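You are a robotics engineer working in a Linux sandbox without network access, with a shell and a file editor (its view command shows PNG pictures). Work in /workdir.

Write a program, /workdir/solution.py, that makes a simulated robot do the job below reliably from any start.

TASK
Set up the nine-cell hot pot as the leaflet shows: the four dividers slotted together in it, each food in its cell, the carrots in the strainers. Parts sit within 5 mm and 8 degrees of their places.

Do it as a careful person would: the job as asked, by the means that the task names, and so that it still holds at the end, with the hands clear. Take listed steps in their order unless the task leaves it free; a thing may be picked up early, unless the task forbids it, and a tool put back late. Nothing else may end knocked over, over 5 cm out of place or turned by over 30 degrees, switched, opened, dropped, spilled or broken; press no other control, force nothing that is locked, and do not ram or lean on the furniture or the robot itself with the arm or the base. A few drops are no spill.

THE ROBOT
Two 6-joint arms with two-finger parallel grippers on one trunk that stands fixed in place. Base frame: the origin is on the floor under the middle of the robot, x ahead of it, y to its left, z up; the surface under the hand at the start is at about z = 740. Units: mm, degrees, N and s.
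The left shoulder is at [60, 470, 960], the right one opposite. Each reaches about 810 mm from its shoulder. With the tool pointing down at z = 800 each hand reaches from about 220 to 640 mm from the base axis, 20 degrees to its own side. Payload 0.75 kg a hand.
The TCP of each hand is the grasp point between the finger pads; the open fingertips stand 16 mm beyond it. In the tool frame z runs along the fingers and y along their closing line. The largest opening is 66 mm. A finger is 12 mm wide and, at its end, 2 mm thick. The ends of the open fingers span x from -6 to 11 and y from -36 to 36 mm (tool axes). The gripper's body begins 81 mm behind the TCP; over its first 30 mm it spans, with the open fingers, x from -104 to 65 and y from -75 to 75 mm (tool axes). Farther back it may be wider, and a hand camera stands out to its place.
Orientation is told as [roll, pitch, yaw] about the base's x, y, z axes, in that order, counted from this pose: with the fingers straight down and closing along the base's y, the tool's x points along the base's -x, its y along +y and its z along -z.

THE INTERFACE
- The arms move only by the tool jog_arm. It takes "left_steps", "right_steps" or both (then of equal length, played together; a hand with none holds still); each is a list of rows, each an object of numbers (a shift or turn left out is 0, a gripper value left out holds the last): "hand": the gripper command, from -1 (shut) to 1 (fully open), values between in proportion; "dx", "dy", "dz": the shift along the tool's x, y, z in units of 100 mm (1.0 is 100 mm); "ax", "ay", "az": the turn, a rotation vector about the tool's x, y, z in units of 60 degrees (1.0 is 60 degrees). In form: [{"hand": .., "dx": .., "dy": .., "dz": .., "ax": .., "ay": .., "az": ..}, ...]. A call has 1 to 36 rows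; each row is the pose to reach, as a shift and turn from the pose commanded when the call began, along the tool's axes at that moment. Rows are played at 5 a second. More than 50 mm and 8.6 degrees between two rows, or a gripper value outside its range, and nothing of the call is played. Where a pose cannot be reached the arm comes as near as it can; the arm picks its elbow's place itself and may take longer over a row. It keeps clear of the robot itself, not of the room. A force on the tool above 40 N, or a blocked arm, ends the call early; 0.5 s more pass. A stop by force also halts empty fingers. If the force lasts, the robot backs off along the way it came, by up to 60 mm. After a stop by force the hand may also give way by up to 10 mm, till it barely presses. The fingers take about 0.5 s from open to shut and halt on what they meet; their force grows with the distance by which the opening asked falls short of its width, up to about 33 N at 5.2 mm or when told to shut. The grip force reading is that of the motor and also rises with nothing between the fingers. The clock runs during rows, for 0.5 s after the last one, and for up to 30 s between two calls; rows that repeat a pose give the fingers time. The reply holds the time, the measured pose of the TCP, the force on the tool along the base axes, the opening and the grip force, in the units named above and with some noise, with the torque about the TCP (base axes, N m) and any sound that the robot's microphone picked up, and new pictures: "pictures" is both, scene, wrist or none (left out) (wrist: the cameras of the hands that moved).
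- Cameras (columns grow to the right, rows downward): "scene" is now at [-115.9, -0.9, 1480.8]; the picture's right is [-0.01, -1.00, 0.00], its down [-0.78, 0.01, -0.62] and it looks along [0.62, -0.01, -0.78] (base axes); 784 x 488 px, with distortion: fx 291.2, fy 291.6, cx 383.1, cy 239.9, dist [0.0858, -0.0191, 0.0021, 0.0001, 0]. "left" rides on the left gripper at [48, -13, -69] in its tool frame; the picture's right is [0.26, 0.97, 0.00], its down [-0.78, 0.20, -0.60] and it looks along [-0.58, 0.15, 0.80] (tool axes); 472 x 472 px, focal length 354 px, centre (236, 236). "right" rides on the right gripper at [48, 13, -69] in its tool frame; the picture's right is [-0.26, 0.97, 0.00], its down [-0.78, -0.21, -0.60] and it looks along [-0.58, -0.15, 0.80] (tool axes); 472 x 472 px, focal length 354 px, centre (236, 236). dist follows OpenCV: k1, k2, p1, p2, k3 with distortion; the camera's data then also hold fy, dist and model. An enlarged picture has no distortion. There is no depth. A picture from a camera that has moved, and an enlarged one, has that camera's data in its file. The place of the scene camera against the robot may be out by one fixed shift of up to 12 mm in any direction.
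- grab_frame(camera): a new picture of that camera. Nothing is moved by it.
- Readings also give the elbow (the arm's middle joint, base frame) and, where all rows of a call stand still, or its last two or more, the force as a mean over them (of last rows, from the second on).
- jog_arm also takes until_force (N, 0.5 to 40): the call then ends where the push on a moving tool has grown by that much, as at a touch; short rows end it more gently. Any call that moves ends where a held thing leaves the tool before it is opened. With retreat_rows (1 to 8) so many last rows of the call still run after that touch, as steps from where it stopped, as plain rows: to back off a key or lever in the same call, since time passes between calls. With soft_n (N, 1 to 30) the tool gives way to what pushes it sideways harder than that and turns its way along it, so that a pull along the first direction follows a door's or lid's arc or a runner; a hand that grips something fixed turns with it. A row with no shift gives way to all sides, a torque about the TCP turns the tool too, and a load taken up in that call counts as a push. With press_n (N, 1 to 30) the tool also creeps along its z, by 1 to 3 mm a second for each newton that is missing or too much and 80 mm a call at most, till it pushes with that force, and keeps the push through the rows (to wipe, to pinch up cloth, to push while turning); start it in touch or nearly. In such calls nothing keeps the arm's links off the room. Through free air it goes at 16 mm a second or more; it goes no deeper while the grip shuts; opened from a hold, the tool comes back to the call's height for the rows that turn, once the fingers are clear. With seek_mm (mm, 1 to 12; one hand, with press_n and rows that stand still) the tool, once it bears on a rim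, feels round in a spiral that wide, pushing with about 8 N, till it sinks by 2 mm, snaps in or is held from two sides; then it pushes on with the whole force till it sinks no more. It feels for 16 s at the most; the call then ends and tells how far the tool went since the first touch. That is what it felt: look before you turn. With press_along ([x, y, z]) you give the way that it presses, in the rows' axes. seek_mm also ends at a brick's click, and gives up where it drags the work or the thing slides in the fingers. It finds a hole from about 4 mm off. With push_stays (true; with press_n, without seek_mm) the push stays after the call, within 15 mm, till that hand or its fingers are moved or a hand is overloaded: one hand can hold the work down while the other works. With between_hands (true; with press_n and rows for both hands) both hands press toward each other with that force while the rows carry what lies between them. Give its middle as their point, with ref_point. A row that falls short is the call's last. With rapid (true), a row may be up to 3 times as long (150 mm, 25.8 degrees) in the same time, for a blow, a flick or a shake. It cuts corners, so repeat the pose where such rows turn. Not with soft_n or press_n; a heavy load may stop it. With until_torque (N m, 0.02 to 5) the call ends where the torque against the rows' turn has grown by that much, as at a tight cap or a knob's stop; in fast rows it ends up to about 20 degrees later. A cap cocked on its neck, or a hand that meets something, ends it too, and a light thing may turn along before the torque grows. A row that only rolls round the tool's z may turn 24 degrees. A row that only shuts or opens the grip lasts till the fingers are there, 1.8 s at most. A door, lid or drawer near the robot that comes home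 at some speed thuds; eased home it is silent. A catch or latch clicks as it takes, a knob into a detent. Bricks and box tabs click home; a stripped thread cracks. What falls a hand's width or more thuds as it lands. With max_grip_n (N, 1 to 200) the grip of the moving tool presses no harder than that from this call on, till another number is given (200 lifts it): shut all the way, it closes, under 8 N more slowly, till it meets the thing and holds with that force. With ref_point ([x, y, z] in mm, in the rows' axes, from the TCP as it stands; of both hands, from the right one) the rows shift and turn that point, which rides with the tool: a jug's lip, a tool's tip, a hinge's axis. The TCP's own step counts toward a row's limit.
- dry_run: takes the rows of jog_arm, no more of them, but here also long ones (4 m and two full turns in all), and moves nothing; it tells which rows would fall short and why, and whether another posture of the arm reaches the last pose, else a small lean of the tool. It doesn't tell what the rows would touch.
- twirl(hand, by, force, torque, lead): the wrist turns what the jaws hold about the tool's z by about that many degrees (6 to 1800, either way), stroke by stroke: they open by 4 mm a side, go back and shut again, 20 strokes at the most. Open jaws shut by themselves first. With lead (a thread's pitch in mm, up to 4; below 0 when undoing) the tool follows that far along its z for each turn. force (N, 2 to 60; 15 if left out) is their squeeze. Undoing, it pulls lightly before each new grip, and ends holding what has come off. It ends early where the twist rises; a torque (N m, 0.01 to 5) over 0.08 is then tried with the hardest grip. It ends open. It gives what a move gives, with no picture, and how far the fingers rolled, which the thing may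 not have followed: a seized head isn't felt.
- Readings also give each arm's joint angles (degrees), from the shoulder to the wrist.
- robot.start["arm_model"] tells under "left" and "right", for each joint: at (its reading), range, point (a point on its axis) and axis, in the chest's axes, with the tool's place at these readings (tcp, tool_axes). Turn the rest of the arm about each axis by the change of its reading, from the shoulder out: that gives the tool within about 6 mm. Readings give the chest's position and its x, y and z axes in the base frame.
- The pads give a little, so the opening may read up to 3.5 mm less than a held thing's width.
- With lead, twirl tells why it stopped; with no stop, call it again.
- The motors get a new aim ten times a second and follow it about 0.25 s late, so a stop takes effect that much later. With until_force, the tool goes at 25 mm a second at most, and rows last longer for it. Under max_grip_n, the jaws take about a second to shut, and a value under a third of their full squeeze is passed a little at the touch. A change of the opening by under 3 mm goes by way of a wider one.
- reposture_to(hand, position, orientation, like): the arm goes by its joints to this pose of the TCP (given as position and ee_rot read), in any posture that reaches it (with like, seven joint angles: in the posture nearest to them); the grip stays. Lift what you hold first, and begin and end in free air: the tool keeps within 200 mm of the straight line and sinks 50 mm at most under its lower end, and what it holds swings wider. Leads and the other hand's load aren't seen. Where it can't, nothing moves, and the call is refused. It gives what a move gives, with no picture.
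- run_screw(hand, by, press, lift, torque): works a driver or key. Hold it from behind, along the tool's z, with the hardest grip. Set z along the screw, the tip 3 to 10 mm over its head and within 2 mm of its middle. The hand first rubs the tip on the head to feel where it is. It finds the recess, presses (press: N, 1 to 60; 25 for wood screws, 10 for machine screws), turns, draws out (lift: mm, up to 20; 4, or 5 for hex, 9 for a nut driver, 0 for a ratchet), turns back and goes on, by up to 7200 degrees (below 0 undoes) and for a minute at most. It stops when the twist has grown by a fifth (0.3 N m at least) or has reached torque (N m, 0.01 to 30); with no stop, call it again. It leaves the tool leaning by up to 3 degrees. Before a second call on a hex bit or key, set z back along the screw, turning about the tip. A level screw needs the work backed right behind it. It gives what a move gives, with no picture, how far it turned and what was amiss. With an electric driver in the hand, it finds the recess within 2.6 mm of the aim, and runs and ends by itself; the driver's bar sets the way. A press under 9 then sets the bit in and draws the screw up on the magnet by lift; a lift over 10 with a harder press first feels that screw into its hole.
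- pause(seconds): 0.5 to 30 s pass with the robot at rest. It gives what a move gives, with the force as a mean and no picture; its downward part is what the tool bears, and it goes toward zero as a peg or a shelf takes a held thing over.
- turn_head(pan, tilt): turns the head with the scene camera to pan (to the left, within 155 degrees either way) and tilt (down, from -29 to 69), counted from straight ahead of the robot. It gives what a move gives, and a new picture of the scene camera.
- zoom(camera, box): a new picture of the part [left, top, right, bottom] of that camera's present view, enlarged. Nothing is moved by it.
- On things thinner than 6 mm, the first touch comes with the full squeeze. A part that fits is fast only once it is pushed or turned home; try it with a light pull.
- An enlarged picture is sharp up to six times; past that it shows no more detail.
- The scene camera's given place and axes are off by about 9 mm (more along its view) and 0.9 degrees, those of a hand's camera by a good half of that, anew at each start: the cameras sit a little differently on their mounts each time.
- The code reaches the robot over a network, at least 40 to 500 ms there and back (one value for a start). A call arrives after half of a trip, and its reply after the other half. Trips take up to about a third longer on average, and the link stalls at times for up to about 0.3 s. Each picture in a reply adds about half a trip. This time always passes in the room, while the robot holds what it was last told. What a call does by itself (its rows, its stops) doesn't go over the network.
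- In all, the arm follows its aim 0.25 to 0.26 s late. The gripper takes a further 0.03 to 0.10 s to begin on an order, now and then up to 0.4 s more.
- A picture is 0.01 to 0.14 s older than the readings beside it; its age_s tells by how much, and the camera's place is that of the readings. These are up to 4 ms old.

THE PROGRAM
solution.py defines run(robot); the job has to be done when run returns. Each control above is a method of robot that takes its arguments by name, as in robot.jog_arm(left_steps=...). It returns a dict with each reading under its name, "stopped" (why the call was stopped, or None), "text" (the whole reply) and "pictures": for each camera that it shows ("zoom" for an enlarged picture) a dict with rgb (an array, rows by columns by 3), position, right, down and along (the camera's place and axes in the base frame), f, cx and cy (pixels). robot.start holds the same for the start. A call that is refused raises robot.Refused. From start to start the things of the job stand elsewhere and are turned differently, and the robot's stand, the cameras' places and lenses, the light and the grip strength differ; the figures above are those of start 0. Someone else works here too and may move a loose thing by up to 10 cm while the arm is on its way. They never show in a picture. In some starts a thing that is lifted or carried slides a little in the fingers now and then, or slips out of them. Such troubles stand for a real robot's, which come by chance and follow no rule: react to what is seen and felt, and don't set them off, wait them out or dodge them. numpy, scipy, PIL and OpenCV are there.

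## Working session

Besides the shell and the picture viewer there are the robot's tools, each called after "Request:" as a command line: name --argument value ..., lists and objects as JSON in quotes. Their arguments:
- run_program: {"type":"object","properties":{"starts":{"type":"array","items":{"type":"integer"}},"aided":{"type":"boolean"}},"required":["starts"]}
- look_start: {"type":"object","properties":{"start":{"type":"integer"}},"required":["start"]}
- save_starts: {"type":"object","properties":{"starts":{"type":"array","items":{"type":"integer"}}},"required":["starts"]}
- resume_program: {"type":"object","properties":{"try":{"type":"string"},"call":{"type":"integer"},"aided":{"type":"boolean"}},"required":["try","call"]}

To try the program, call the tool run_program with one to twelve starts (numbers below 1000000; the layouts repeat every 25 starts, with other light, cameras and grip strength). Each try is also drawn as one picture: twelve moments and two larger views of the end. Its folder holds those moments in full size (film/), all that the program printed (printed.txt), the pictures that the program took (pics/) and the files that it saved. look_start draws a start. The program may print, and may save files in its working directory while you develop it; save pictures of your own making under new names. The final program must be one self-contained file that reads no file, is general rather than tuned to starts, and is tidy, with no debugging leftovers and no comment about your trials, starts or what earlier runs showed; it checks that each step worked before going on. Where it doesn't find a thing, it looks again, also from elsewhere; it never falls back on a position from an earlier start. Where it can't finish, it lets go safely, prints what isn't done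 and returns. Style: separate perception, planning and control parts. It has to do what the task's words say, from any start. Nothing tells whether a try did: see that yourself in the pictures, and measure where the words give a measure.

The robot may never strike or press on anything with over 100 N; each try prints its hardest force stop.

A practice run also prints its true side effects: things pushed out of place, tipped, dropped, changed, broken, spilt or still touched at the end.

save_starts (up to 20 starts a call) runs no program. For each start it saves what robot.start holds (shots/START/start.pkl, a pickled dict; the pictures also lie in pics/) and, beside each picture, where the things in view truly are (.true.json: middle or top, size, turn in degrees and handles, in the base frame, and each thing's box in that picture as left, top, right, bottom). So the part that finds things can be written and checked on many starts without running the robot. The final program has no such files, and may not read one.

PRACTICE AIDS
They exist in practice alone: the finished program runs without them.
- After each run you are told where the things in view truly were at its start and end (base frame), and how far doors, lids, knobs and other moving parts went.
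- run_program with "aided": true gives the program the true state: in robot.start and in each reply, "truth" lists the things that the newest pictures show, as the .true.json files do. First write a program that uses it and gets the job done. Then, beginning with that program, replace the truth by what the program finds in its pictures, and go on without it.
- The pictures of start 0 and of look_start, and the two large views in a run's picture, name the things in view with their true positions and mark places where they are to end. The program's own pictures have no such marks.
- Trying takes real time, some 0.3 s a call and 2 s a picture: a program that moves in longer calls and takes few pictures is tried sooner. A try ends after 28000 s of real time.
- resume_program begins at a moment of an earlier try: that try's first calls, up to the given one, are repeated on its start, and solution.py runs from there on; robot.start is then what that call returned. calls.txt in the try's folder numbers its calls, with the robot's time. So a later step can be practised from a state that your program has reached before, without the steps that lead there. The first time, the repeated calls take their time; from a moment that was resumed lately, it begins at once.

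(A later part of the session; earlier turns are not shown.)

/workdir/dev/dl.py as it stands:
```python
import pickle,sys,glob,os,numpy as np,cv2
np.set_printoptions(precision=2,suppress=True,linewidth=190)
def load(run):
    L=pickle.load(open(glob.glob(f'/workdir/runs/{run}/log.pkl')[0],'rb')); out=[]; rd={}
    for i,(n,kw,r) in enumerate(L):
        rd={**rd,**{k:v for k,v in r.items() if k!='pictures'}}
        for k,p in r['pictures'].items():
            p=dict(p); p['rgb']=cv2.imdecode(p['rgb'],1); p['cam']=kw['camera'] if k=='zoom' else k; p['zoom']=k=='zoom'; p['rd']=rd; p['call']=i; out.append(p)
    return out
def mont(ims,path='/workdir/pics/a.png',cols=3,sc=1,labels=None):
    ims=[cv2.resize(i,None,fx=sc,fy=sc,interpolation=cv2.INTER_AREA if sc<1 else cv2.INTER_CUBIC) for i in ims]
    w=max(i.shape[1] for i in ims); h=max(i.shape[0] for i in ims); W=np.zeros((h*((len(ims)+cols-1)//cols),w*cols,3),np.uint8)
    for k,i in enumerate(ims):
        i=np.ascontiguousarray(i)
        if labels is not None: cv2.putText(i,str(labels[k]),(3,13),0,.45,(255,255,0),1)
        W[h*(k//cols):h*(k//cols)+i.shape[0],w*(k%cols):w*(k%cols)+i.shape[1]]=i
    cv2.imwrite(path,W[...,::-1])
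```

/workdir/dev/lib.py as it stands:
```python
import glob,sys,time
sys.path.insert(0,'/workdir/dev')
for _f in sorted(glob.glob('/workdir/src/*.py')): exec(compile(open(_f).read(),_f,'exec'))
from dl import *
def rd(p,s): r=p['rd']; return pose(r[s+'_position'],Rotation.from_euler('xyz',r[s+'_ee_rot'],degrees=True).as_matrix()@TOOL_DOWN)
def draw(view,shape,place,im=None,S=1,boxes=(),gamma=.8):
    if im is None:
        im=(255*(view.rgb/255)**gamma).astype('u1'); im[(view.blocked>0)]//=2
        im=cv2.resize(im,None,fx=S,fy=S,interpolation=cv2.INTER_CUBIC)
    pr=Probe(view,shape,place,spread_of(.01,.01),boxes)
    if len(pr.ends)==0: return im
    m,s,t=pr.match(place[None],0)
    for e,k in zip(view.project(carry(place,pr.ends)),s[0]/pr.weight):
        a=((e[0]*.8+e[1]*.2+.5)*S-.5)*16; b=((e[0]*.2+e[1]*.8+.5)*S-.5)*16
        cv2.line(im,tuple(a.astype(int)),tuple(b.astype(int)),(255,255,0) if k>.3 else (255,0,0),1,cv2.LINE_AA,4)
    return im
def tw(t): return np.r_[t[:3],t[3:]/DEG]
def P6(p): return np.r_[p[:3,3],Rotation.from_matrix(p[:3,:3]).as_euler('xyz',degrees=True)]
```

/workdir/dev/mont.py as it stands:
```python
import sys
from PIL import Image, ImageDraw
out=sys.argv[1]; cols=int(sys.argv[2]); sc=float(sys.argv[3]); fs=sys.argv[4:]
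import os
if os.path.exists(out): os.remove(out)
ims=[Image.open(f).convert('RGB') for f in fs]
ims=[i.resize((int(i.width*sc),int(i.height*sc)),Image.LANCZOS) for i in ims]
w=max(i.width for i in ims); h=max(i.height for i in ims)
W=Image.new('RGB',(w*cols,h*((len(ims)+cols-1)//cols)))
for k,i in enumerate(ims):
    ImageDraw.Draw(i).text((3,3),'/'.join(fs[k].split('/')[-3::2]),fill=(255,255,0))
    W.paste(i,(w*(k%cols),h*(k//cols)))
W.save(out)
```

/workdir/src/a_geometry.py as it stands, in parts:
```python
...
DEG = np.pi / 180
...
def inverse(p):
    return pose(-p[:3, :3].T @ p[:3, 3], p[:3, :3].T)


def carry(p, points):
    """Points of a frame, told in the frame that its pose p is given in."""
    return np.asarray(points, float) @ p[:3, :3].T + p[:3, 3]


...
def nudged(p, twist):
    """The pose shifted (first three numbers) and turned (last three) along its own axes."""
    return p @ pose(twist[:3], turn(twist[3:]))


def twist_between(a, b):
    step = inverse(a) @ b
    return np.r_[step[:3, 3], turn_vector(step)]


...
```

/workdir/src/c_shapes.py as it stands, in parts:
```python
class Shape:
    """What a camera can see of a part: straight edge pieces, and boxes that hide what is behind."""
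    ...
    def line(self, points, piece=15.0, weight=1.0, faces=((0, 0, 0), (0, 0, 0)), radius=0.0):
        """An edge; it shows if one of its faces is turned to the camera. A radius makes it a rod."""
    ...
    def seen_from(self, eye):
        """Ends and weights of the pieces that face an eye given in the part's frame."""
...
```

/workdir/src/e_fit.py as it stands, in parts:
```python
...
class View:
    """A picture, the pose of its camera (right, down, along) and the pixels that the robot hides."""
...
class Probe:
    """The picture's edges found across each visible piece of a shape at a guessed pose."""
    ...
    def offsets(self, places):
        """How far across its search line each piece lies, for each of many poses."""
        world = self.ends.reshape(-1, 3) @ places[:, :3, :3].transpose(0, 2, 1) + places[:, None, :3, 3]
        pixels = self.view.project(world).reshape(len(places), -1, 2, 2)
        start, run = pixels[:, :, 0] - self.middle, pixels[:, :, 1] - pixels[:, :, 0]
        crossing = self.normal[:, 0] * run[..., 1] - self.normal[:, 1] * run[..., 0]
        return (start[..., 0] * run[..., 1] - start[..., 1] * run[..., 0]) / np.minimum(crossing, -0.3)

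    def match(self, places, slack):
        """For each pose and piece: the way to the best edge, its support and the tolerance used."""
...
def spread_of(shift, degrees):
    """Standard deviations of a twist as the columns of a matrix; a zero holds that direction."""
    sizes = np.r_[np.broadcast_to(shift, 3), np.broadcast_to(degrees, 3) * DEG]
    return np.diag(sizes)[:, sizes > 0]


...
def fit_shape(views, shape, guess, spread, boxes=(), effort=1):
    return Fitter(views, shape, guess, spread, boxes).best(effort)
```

View /workdir/pics/a.png

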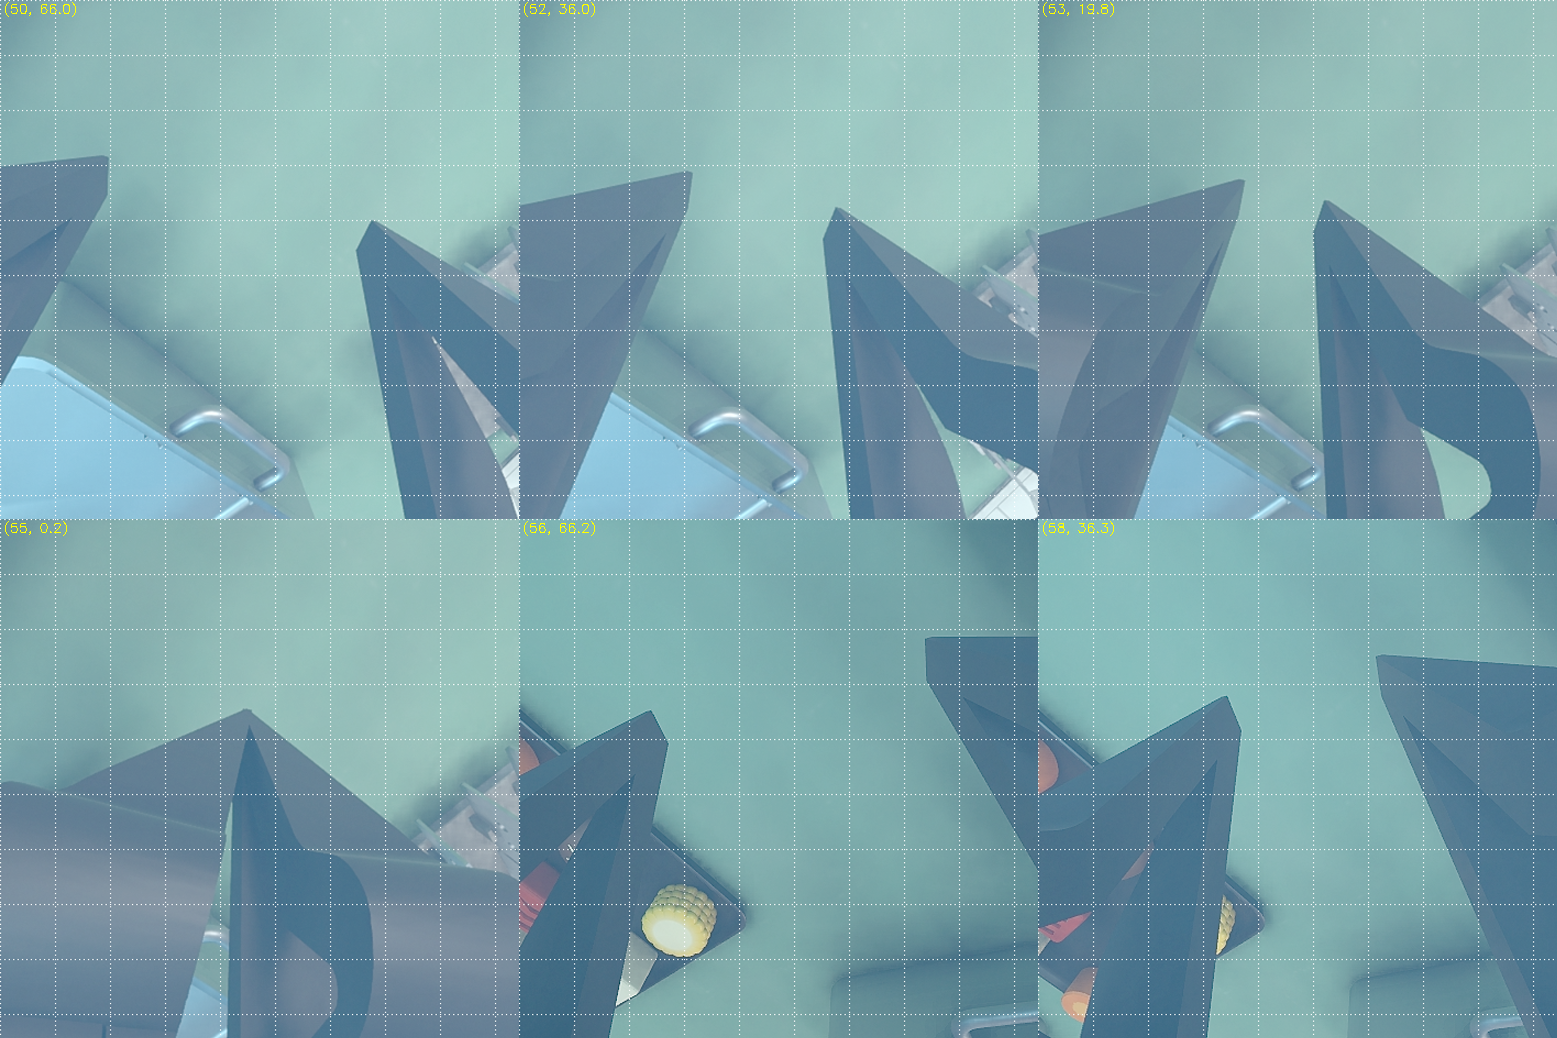

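```bash
cd /workdir/dev && cat > gen.py <<'E'
# general bundle: groups of (views, shape builder per view) sharing one pose
from lib import *
def gbundle(build,G,groups,keys,its=5,slack=.1,gs=1.0,reach=.1,quiet=False):
    # group: dict(views=[...], guess, spread, state); build(G,view)->Shape
    for it in range(its):
        H=np.eye(len(keys))/gs**2; b=np.zeros(len(keys)); keep=[]; tot=am=0
        for g in groups:
            p=nudged(g['guess'],g['spread']@g['state']); n=len(g['state']); A=np.eye(n); B=np.zeros((n,len(keys))); c=-g['state'].copy()
            for v in g['views']:
                S=build(G,v); pr=Probe(v,S,p,g['spread']*reach,getattr(v,'boxes',()))
                if not len(pr.ends): continue
                eye=carry(inverse(p),v.eye); E=S.seen_from(eye)[0]
                idx=np.abs(pr.ends.reshape(-1,1,6)-E.reshape(1,-1,6)).sum(2).argmin(1)
                m,s,t=pr.match(p[None],slack); w=s[0]/t**2; m=m[0]; o=pr.offsets(p[None])[0]; Jg=[]; tot+=pr.match(p[None],0)[1].sum(); am+=pr.weight.sum()
                for k in keys:
                    E2=build({**G,k:G[k]+1e-4},v).seen_from(eye)[0]; pr.ends=E2[idx] if len(E2)==len(E) else E[idx]; Jg.append((pr.offsets(p[None])[0]-o)/1e-4)
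                Jg=np.array(Jg).reshape(len(keys),len(m)).T; Jp=pr.slope/reach
                A+=(Jp.T*w)@Jp; B+=(Jp.T*w)@Jg; c+=Jp.T@(w*m); H+=(Jg.T*w)@Jg; b+=Jg.T@(w*m)
            A=np.linalg.inv(A); H-=B.T@A@B; b-=B.T@A@c; keep.append((g,A,B,c))
        d=np.linalg.solve(H,b) if keys else np.zeros(0)
        for k,x in zip(keys,d): G[k]+=float(x)
        for g,A,B,c in keep: g['state']=g['state']+A@(c-B@d); g['pose']=nudged(g['guess'],g['spread']@g['state'])
    if not quiet:
        sd=np.sqrt(np.diag(np.linalg.inv(H))) if keys else []
        print('q %.3f'%(tot/am),','.join('%s=%.2f'%(k,G[k]) for k in G),'| weak:',[(k,round(s,1)) for k,s in zip(keys,sd) if s>.3])
E
cat > fing.py <<'E'
from gen import *
G=dict(xa=-3.5,xb=8.5,yi=0,yo=2,xa2=-15,yi2=2.8,xb2=16,yo2=13,yb=0)
def build(G,v):
    g=type('g',(),G); s=Shape(); o=v.opening/2
    for sy in(-1,1):
        a=np.array((g.xa,sy*(o+g.yi),16)); b=np.array((g.xb,sy*(o+g.yb),16))
        s.line([a*.9+b*.1,a*.1+b*.9],2.4)
        s.line([a,(g.xa2,sy*(o+g.yi2),16-40)],4.1)
        s.line([(g.xb,sy*(o+g.yo),16),(g.xb2,sy*(o+g.yo2),16-25)],3.1)
    return s
if __name__=='__main__':
  groups=[]
  for run in('011_start0','011_start5','011_start16'):
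    P=load(run)
    for I in(range(50,54),range(56,60)):
        vs=[]
        for i in I:
            v=View(P[i]); v.pose=inverse(rd(P[i],P[i]['cam']))@v.pose; v.opening=P[i]['rd'][P[i]['cam']+'_gripper_width']; vs.append(v)
        print(run,[P6(v.pose) for v in vs[:2]],vs[0].focal)
        sp=spread_of(3.5,.4)
        f=fit_shape([vs[0]],build(G,vs[0]),np.eye(4),sp,effort=4); print(f.quality,P6(f.pose))
        groups.append(dict(views=vs,guess=np.eye(4),spread=sp,state=f.state))
  for r in(.2,.1,.05): gbundle(build,G,groups,[k for k in G if k!='xb'],6,.3 if r>.06 else 0,reach=r)
  for g in groups: print(P6(g['pose']))
  pickle.dump((G,[g['pose'] for g in groups]),open('fing.pkl','wb'))
  mont([draw(v,build(G,v),g['pose'],gamma=.5) for g in groups[2:4] for v in g['views'][:3]],cols=3,sc=1.1)
E
python fing.py
```

```text
011_start0 [array([ 47.85, -12.36, -69.14, -36.64,   0.02,  75.13]), array([ 47.69, -12.67, -69.01, -36.64,   0.05,  75.14])] 353.6
0.6086755805848735 [-1.05  1.94 -7.72 -0.27  0.32 -0.01]
011_start0 [array([ 47.53,  12.23, -69.89, -36.71,  -0.03, 104.82]), array([ 47.14,  12.31, -69.95, -36.71,  -0.05, 104.85])] 353.6
0.519399168835849 [ 0.    1.97 -4.47  0.12  0.3  -0.13]
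011_start5 [array([ 48.1 , -12.59, -68.99, -36.58,   0.03,  75.22]), array([ 47.74, -12.44, -69.07, -36.55,   0.01,  75.24])] 353.6
0.6240998184025881 [-1.91 -4.44 -3.57  0.03  0.21  0.13]
011_start5 [array([ 47.52,  12.53, -69.81, -36.68,   0.06, 104.88]), array([ 47.55,  12.69, -69.88, -36.68,   0.02, 104.82])] 353.6
0.4939269173716621 [ 5.36  4.01 -3.2   0.02  0.34 -0.18]
011_start16 [array([ 47.84, -12.94, -69.07, -36.7 ,   0.06,  75.05]), array([ 48.01, -12.81, -69.06, -36.7 ,   0.07,  75.01])] 353.6
0.3836711521274985 [ 5.77  1.62 -1.16 -0.36 -0.04  0.76]
011_start16 [array([ 47.81,  12.96, -69.6 , -36.71,  -0.12, 104.81]), array([ 47.73,  12.71, -69.65, -36.79,  -0.1 , 104.83])] 353.6
0.5644602934095174 [-5.66 -3.69  1.75  0.25  0.34 -0.08]
q 0.845 xa=-1.24,xb=8.50,yi=0.05,yo=2.47,xa2=-15.24,yi2=3.93,xb2=13.75,yo2=13.02,yb=0.11 | weak: [('xa', np.float64(0.5)), ('yo', np.float64(0.7)), ('xa2', np.float64(0.6)), ('xb2', np.float64(0.4)), ('yo2', np.float64(0.7))]
q 0.850 xa=-1.26,xb=8.50,yi=0.05,yo=2.42,xa2=-15.34,yi2=3.96,xb2=13.72,yo2=13.08,yb=0.10 | weak: [('xa', np.float64(0.4)), ('yo', np.float64(0.7)), ('xa2', np.float64(0.5)), ('xb2', np.float64(0.4)), ('yo2', np.float64(0.7))]
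q 0.857 xa=-1.24,xb=8.50,yi=0.04,yo=2.45,xa2=-15.48,yi2=4.02,xb2=13.71,yo2=13.14,yb=0.09 | weak: [('yo', np.float64(0.4)), ('xa2', np.float64(0.3)), ('yo2', np.float64(0.4))]
[-2.35  2.   -2.14 -0.08  0.15 -0.49]
[-1.37  1.78  1.32 -0.   -0.09 -0.09]
[-3.37 -4.17  1.61  0.58 -0.14  0.26]
[ 4.28  3.92  2.1  -0.19  0.25 -0.27]
[ 10.35  -4.9  -13.11   0.26  -0.18   0.54]
[-6.98 -4.16  8.11 -0.07 -0.    0.04]
```

View /workdir/pics/a.png

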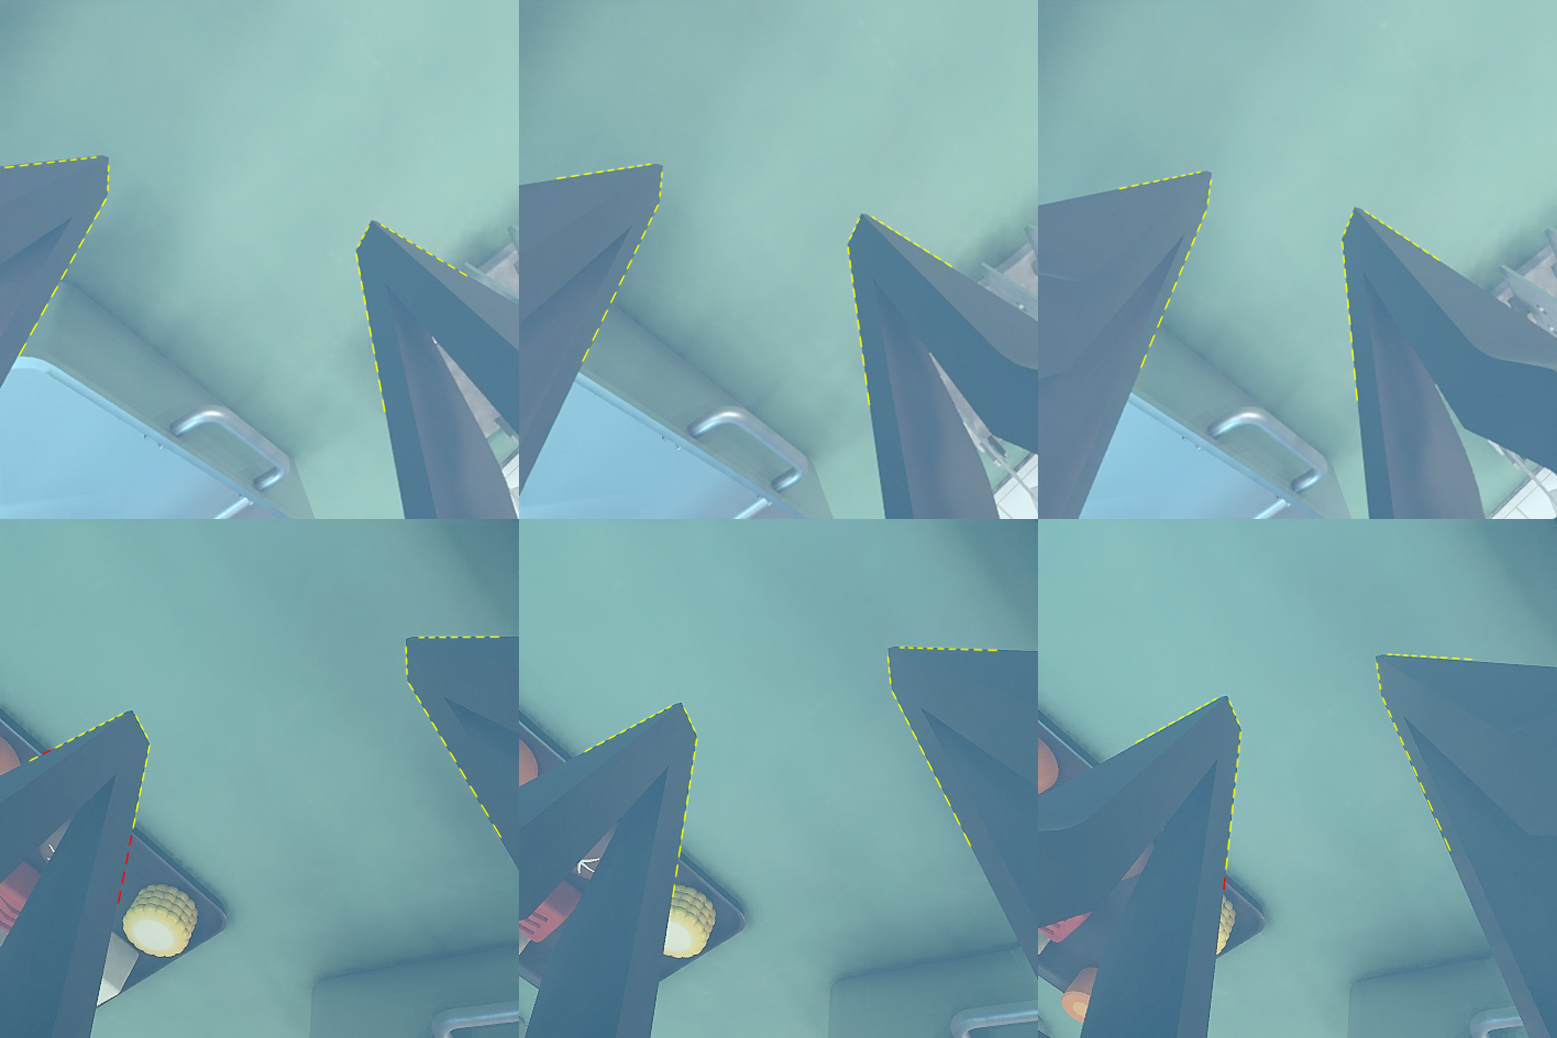

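```bash
cd /workdir/dev && cat > t1.py <<'E'
from fing import *
G,ps=pickle.load(open('fing.pkl','rb'))
P=load('011_start16'); ims=[]
for I,p in zip((range(50,53),range(56,59)),ps[4:]):
    for i in I:
        v=View(P[i]); v.pose=inverse(rd(P[i],P[i]['cam']))@v.pose; v.opening=P[i]['rd'][P[i]['cam']+'_gripper_width']
        ims.append(draw(v,build(G,v),p,gamma=.5))
mont(ims,cols=3,sc=.8)
L=pickle.load(open('/workdir/runs/011_start16/log.pkl','rb'))
for n,kw,r in L[-4:]: print(n,kw,{k:v for k,v in r.items() if k not in('pictures','truth')},[{a:b for a,b in p.items() if a!='rgb'} for p in r['pictures'].values()])
for n,kw,r in L:
    if n=='zoom': print(n,kw,{k:v for k,v in r.items() if k not in('pictures','truth')},[{a:b for a,b in p.items() if a!='rgb'} for p in r['pictures'].values()]); break
E
python t1.py
```

```text
jog_arm {'right_steps': [{'dx': 0.0, 'dy': 0.0, 'dz': 0.0, 'ax': 0.0, 'ay': 0.0, 'az': 0.0, 'hand': -0.7575757575757576}, {'dx': 0.0, 'dy': 0.0, 'dz': 0.0, 'ax': 0.0, 'ay': 0.0, 'az': 0.0, 'hand': -0.7575757575757576}, {'dx': 0.0, 'dy': 0.0, 'dz': 0.0, 'ax': 0.0, 'ay': 0.0, 'az': 0.0, 'hand': -0.7575757575757576}, {'dx': 0.0, 'dy': 0.0, 'dz': 0.0, 'ax': 0.0, 'ay': 0.0, 'az': 0.0, 'hand': -0.7575757575757576}]} {'stopped': None, 'text': "t: 377.5\nleft_position: [257.1, 300.6, 846.8]\nleft_ee_rot: [7.4, 13.4, -59.8]\nleft_wrist_force: [-0.3, -0.4, -1.0]\nleft_mean force: [0.25, -0.56, 0.33]\nleft_torque: [0.01, 0.02, 0.01]\nleft_gripper_width: 0.0\nleft_grasp_force: 23.0\nleft_joint angles: [48.3, 5.3, 0.0, 130.2, -11.9, 56.8, -4.8]\nleft_elbow: [119.0, 403.0, 1250.7]\nright_position: [260.9, -248.5, 850.3]\nright_ee_rot: [-7.6, 13.1, 59.6]\nright_wrist_force: [-1.5, -1.9, 0.9]\nright_mean force: [-1.24, -2.08, 0.64]\nright_torque: [0.04, 0.0, 0.0]\nright_gripper_width: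 8.0\nright_grasp_force: 0.1\nright_joint angles: [53.7, 11.1, 0.0, 120.8, -10.2, 60.9, -0.8]\nright_elbow: [130.2, -375.9, 1243.6]\nright joints allow a turn about the tool's z of: [170.0, -170.0]\nchest position: [0.1, -0.0, 959.9]\nchest axes: [[1.0, 0.0, 0.0], [0.0, 1.0, 0.0], [0.0, 0.0, 1.0]]\nhead pan, tilt: [0.1, 50.0]", 't': 377.5, 'left_position': [257.1, 300.6, 846.8], 'left_ee_rot': [7.4, 13.4, -59.8], 'left_wrist_force': [-0.3, -0.4, -1.0], 'left_mean force': [0.25, -0.56, 0.33], 'left_torque': [0.01, 0.02, 0.01], 'left_gripper_width': 0.0, 'left_grasp_force': 23.0, 'left_joint angles': [48.3, 5.3, 0.0, 130.2, -11.9, 56.8, -4.8], 'left_elbow': [119.0, 403.0, 1250.7], 'right_position': [260.9, -248.5, 850.3], 'right_ee_rot': [-7.6, 13.1, 59.6], 'right_wrist_force': [-1.5, -1.9, 0.9], 'right_mean force': [-1.24, -2.08, 0.64], 'right_torque': [0.04, 0.0, 0.0], 'right_gripper_width': 8.0, 'right_grasp_force': 0.1, 'right_joint angles': [53.7, 11.1, 0.0, 120.8, -10.2, 60.9, -0.8], 'right_elbow': [130.2, -375.9, 1243.6], "right joints allow a turn about the tool's z of": [170.0, -170.0], 'chest position': [0.1, -0.0, 959.9], 'chest axes': [[1.0, 0.0, 0.0], [0.0, 1.0, 0.0], [0.0, 0.0, 1.0]], 'head pan, tilt': [0.1, 50.0]} []
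grab_frame {'camera': 'right'} {'stopped': None, 'text': 'taken', 'taken': ''} [{'position': array([ 226.2, -264.2,  926.6]), 'right': array([-0.72,  0.67, -0.18]), 'down': array([0.56, 0.71, 0.43]), 'along': array([ 0.42,  0.2 , -0.88]), 'f': 353.6, 'cx': 236.0, 'cy': 236.0, 'age_s': 0.03}]
jog_arm {'right_steps': [{'dx': 0.0, 'dy': 0.0, 'dz': 0.0, 'ax': 0.0, 'ay': 0.0, 'az': 0.0, 'hand': -1.0}, {'dx': 0.0, 'dy': 0.0, 'dz': 0.0, 'ax': 0.0, 'ay': 0.0, 'az': 0.0, 'hand': -1.0}, {'dx': 0.0, 'dy': 0.0, 'dz': 0.0, 'ax': 0.0, 'ay': 0.0, 'az': 0.0, 'hand': -1.0}, {'dx': 0.0, 'dy': 0.0, 'dz': 0.0, 'ax': 0.0, 'ay': 0.0, 'az': 0.0, 'hand': -1.0}]} {'stopped': None, 'text': "t: 379.4\nleft_position: [257.0, 300.7, 846.6]\nleft_ee_rot: [7.4, 13.4, -59.8]\nleft_wrist_force: [-0.2, -0.2, -0.6]\nleft_mean force: [0.21, -0.31, 0.1]\nleft_torque: [-0.03, 0.02, 0.04]\nleft_gripper_width: 0.0\nleft_grasp_force: 22.2\nleft_joint angles: [48.3, 5.3, 0.0, 130.2, -11.9, 56.8, -4.8]\nleft_elbow: [119.0, 403.0, 1250.7]\nright_position: [260.9, -247.8, 850.2]\nright_ee_rot: [-7.6, 12.9, 59.6]\nright_wrist_force: [-0.9, -1.0, -1.0]\nright_mean force: [-0.7, -1.2, 0.39]\nright_torque: [-0.01, -0.03, -0.05]\nright_gripper_width: 0.0\nright_grasp_force: 22.9\nright_joint angles: [53.8, 11.1, 0.0, 120.7, -10.1, 60.7, -0.8]\nright_elbow: [130.2, -375.9, 1243.6]\nright joints allow a turn about the tool's z of: [170.0, -170.0]\nchest position: [0.1, -0.0, 959.9]\nchest axes: [[1.0, 0.0, 0.0], [0.0, 1.0, 0.0], [0.0, 0.0, 1.0]]\nhead pan, tilt: [0.1, 50.0]", 't': 379.4, 'left_position': [257.0, 300.7, 846.6], 'left_ee_rot': [7.4, 13.4, -59.8], 'left_wrist_force': [-0.2, -0.2, -0.6], 'left_mean force': [0.21, -0.31, 0.1], 'left_torque': [-0.03, 0.02, 0.04], 'left_gripper_width': 0.0, 'left_grasp_force': 22.2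, 'left_joint angles': [48.3, 5.3, 0.0, 130.2, -11.9, 56.8, -4.8], 'left_elbow': [119.0, 403.0, 1250.7], 'right_position': [260.9, -247.8, 850.2], 'right_ee_rot': [-7.6, 12.9, 59.6], 'right_wrist_force': [-0.9, -1.0, -1.0], 'right_mean force': [-0.7, -1.2, 0.39], 'right_torque': [-0.01, -0.03, -0.05], 'right_gripper_width': 0.0, 'right_grasp_force': 22.9, 'right_joint angles': [53.8, 11.1, 0.0, 120.7, -10.1, 60.7, -0.8], 'right_elbow': [130.2, -375.9, 1243.6], "right joints allow a turn about the tool's z of": [170.0, -170.0], 'chest position': [0.1, -0.0, 959.9], 'chest axes': [[1.0, 0.0, 0.0], [0.0, 1.0, 0.0], [0.0, 0.0, 1.0]], 'head pan, tilt': [0.1, 50.0]} []
grab_frame {'camera': 'right'} {'stopped': None, 'text': 'taken', 'taken': ''} [{'position': array([ 226.2, -263.9,  926.6]), 'right': array([-0.72,  0.67, -0.18]), 'down': array([0.56, 0.71, 0.43]), 'along': array([ 0.42,  0.21, -0.88]), 'f': 353.6, 'cx': 236.0, 'cy': 236.0, 'age_s': 0.045}]
zoom {'camera': 'scene', 'box': [228, 131, 518, 311]} {'stopped': None, 'text': '2.74 times; it has an f, cx and cy of its own', '2.74 times; it has an f, cx and cy of its own': ''} [{'position': array([-114.1,    0.1, 1483.1]), 'right': array([ 0., -1.,  0.]), 'down': array([-0.77, -0.  , -0.64]), 'along': array([ 0.64,  0.  , -0.77]), 'f': 848.7, 'cx': 418.2, 'cy': 295.2, 'age_s': 0.044}]
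```

View /workdir/pics/a.png

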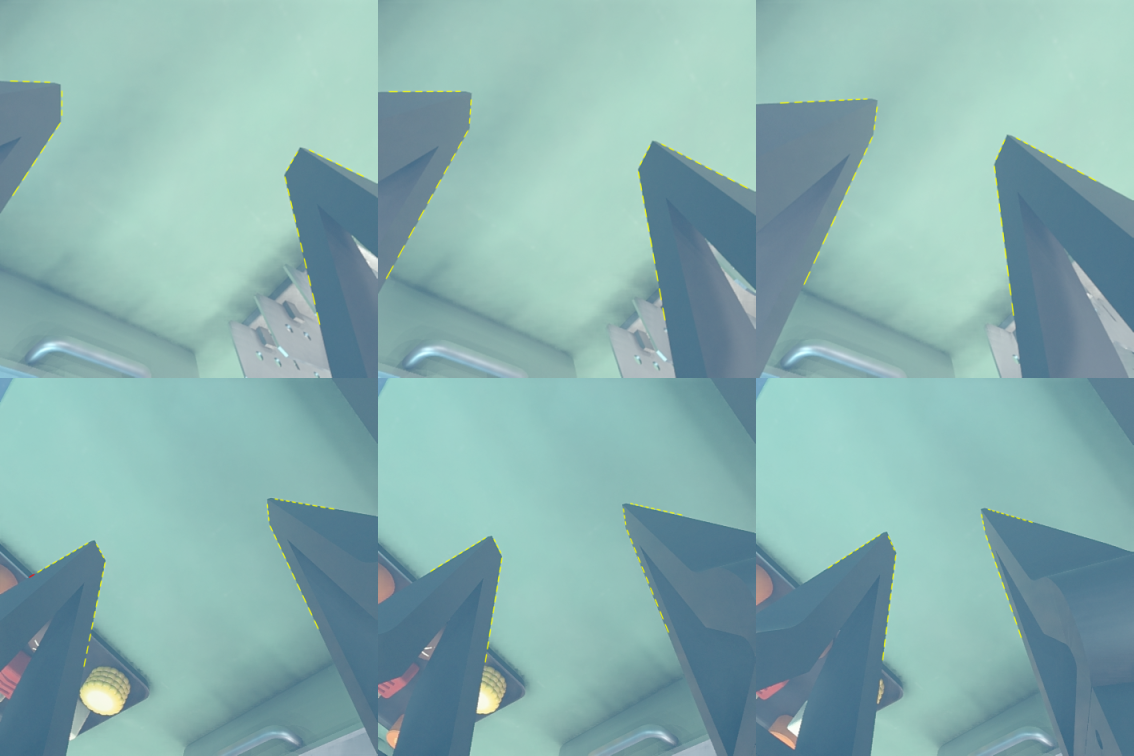

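```bash
cd /workdir/dev && cat > t1.py <<'E'
from fing import *
G,ps=pickle.load(open('fing.pkl','rb'))
groups=[]; mounts={}
for run in('011_start0','011_start5','011_start16'):
    P=load(run)
    for I in(range(50,54),range(56,60)):
        vs=[]; side=P[I[0]]['cam']
        Ms=[inverse(rd(p,side))@View(p).told for p in P if p['cam']==side and not p['zoom']]
        M=nudged(Ms[0],np.mean([twist_between(Ms[0],m) for m in Ms],0)); print(P6(M),np.std([P6(m) for m in Ms],0))
        for i in I:
            v=View(P[i]); v.pose=M; v.opening=P[i]['rd'][P[i]['cam']+'_gripper_width']; vs.append(v)
        sp=np.zeros((6,6)); sp[:3,:3]=M[:3,:3]*(3.5,3.5,8); sp[3:,3:]=np.eye(3)*.4*DEG
        f=fit_shape([vs[0]],build(G,vs[0]),np.eye(4),sp,effort=4); print(f.quality,P6(f.pose))
        groups.append(dict(views=vs,guess=np.eye(4),spread=sp,state=f.state,key=(run,side),M=M))
for r in(.1,.05): gbundle(build,G,groups,[k for k in G if k!='xb'],6,.3 if r>.06 else 0,reach=r)
for g in groups: 
    print(P6(g['pose']),'in cam',g['pose'][:3,3]@g['M'][:3,:3])
    for v in g['views']: print('    ',P6(fit_shape([v],build(G,v),np.eye(4),g['spread'],effort=4).pose))
pickle.dump((G,{g['key']:(g['M'],inverse(g['pose'])@g['M']) for g in groups}),open('mounts.pkl','wb'))
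E
python t1.py
```

```text
[ 47.88 -12.56 -69.23 -36.66   0.03  75.12] [0.17 0.14 0.15 0.04 0.04 0.02]
0.9233563629089931 [-2.24  2.02 -2.32  0.09  0.12 -0.37]
[ 47.46  12.5  -69.75 -36.67  -0.02 104.77] [0.24 0.3  0.23 0.03 0.04 0.07]
0.8159979587906706 [-1.19  2.02  1.34 -0.07  0.01 -0.23]
[ 47.87 -12.59 -69.18 -36.6    0.01  75.19] [0.19 0.16 0.12 0.03 0.04 0.03]
0.876401351159119 [-3.44 -4.28  1.58  0.32 -0.05  0.08]
[ 47.52  12.71 -69.83 -36.65   0.04 104.84] [0.23 0.37 0.2  0.05 0.04 0.05]
0.8020202035893031 [ 4.39  4.01  2.09 -0.18  0.18 -0.31]
[ 47.85 -12.73 -69.23 -36.69   0.05  75.06] [0.14 0.15 0.18 0.05 0.08 0.04]
0.9181253537535667 [ 10.28  -4.97 -13.44   0.01  -0.06   0.31]
[ 47.74  12.86 -69.71 -36.7   -0.06 104.74] [0.31 0.17 0.14 0.06 0.1  0.05]
0.877521869288697 [-7.05 -4.06  8.18 -0.09  0.04 -0.01]
q 0.883 xa=-1.36,xb=8.50,yi=0.03,yo=2.06,xa2=-15.27,yi2=3.89,xb2=13.66,yo2=12.85,yb=0.08 | weak: [('xa', np.float64(0.4)), ('yo', np.float64(0.7)), ('xa2', np.float64(0.6)), ('xb2', np.float64(0.4)), ('yo2', np.float64(0.7))]
q 0.891 xa=-1.32,xb=8.50,yi=0.00,yo=2.09,xa2=-15.45,yi2=3.94,xb2=13.65,yo2=12.92,yb=0.07 | weak: [('yo', np.float64(0.4)), ('xa2', np.float64(0.3)), ('yo2', np.float64(0.4))]
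[-2.15  1.93 -2.32 -0.06  0.14 -0.46] in cam [ 1.31  3.45 -0.33]
     [-2.09  2.01 -2.36  0.08  0.13 -0.34]
     [-2.11  1.99 -2.35  0.07  0.08 -0.27]
     [-2.16  1.98 -2.29  0.07  0.05 -0.19]
     [-2.27  2.   -2.1   0.05  0.01 -0.08]
[-1.07  1.98  1.25 -0.19 -0.08 -0.35] in cam [ 2.18 -0.32  1.32]
     [-1.05  2.03  1.29 -0.07  0.01 -0.24]
     [-1.    2.06  1.18  0.01 -0.02 -0.17]
     [-1.33  1.95  1.82 -0.04 -0.07 -0.17]
     [-1.14  2.    1.29 -0.05 -0.08 -0.06]
[-3.31 -4.21  1.51  0.55 -0.17  0.25] in cam [-4.91  0.8   2.48]
     [-3.3  -4.29  1.55  0.31 -0.06  0.09]
     [-3.35 -4.26  1.61  0.3  -0.09  0.07]
     [-3.42 -4.24  1.72  0.3  -0.1   0.02]
     [-3.12 -4.29  1.02  0.3  -0.12 -0.08]
[ 4.5   3.93  1.99 -0.39  0.24 -0.47] in cam [ 2.65 -5.49 -1.6 ]
     [ 4.51  4.02  2.01 -0.18  0.18 -0.32]
     [ 4.58  4.02  1.81 -0.16  0.13 -0.3 ]
     [ 4.16  3.91  2.84 -0.14  0.09 -0.24]
     [ 4.5   3.99  1.87 -0.14  0.04 -0.12]
[ 10.37  -4.9  -13.42   0.12  -0.17   0.44] in cam [ -2.05  -1.03 -17.5 ]
     [ 10.39  -4.98 -13.51   0.    -0.05   0.32]
     [ 10.26  -4.91 -13.15   0.01  -0.05   0.35]
     [ 10.4   -4.94 -13.49   0.    -0.12   0.31]
     [ 10.41  -4.96 -13.58  -0.01  -0.14   0.22]
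[-6.88 -4.04  8.04 -0.11  0.02 -0.06] in cam [-2.15  1.35 11.04]
     [-6.9  -4.04  8.14 -0.07  0.04 -0.04]
     [-6.92 -4.04  8.1  -0.06  0.01 -0.03]
     [-6.94 -4.05  8.09 -0.06 -0.01 -0.  ]
     [-6.07 -3.73  6.16 -0.07 -0.03  0.06]
```

```bash
cd /workdir/dev && ls ../runs/005_start0/pics | grep png | tr '\n' ' '; python mont.py /workdir/pics/a.png 2 1.5 ../runs/005_start0/pics/023*.png ../runs/005_start0/pics/024*.png ../runs/005_start0/pics/025*.png ../runs/005_start0/pics/026*.png
```

```text
000_left.png 000_right.png 000_scene.png 002_scene.png 003_right.png 004_right.png 005_right.png 007_zoom.png 008_right.png 009_right.png 010_zoom.png 011_right.png 013_zoom.png 014_right.png 015_right.png 017_zoom.png 018_right.png 019_zoom.png 020_right.png 021_right.png 023_left.png 024_left.png 026_zoom.png 028_left.png 030_zoom.png 031_left.png Traceback (most recent call last):
  File "/workdir/dev/mont.py", line 6, in <module>
    ims=[Image.open(f).convert('RGB') for f in fs]
         ~~~~~~~~~~^^^
    fp = builtins.open(filename, "rb")
FileNotFoundError: [Errno 2] No such file or directory: '../runs/005_start0/pics/025*.png'
```

View /workdir/pics/a.png

```text
The path /workdir/pics/a.png does not exist. Please provide a valid path.
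```

```bash
cd /workdir/dev && python mont.py /workdir/pics/a.png 3 1.1 ../runs/005_start0/pics/{023,024,026,030,017,019}*.png
```

```text
(no output)
```

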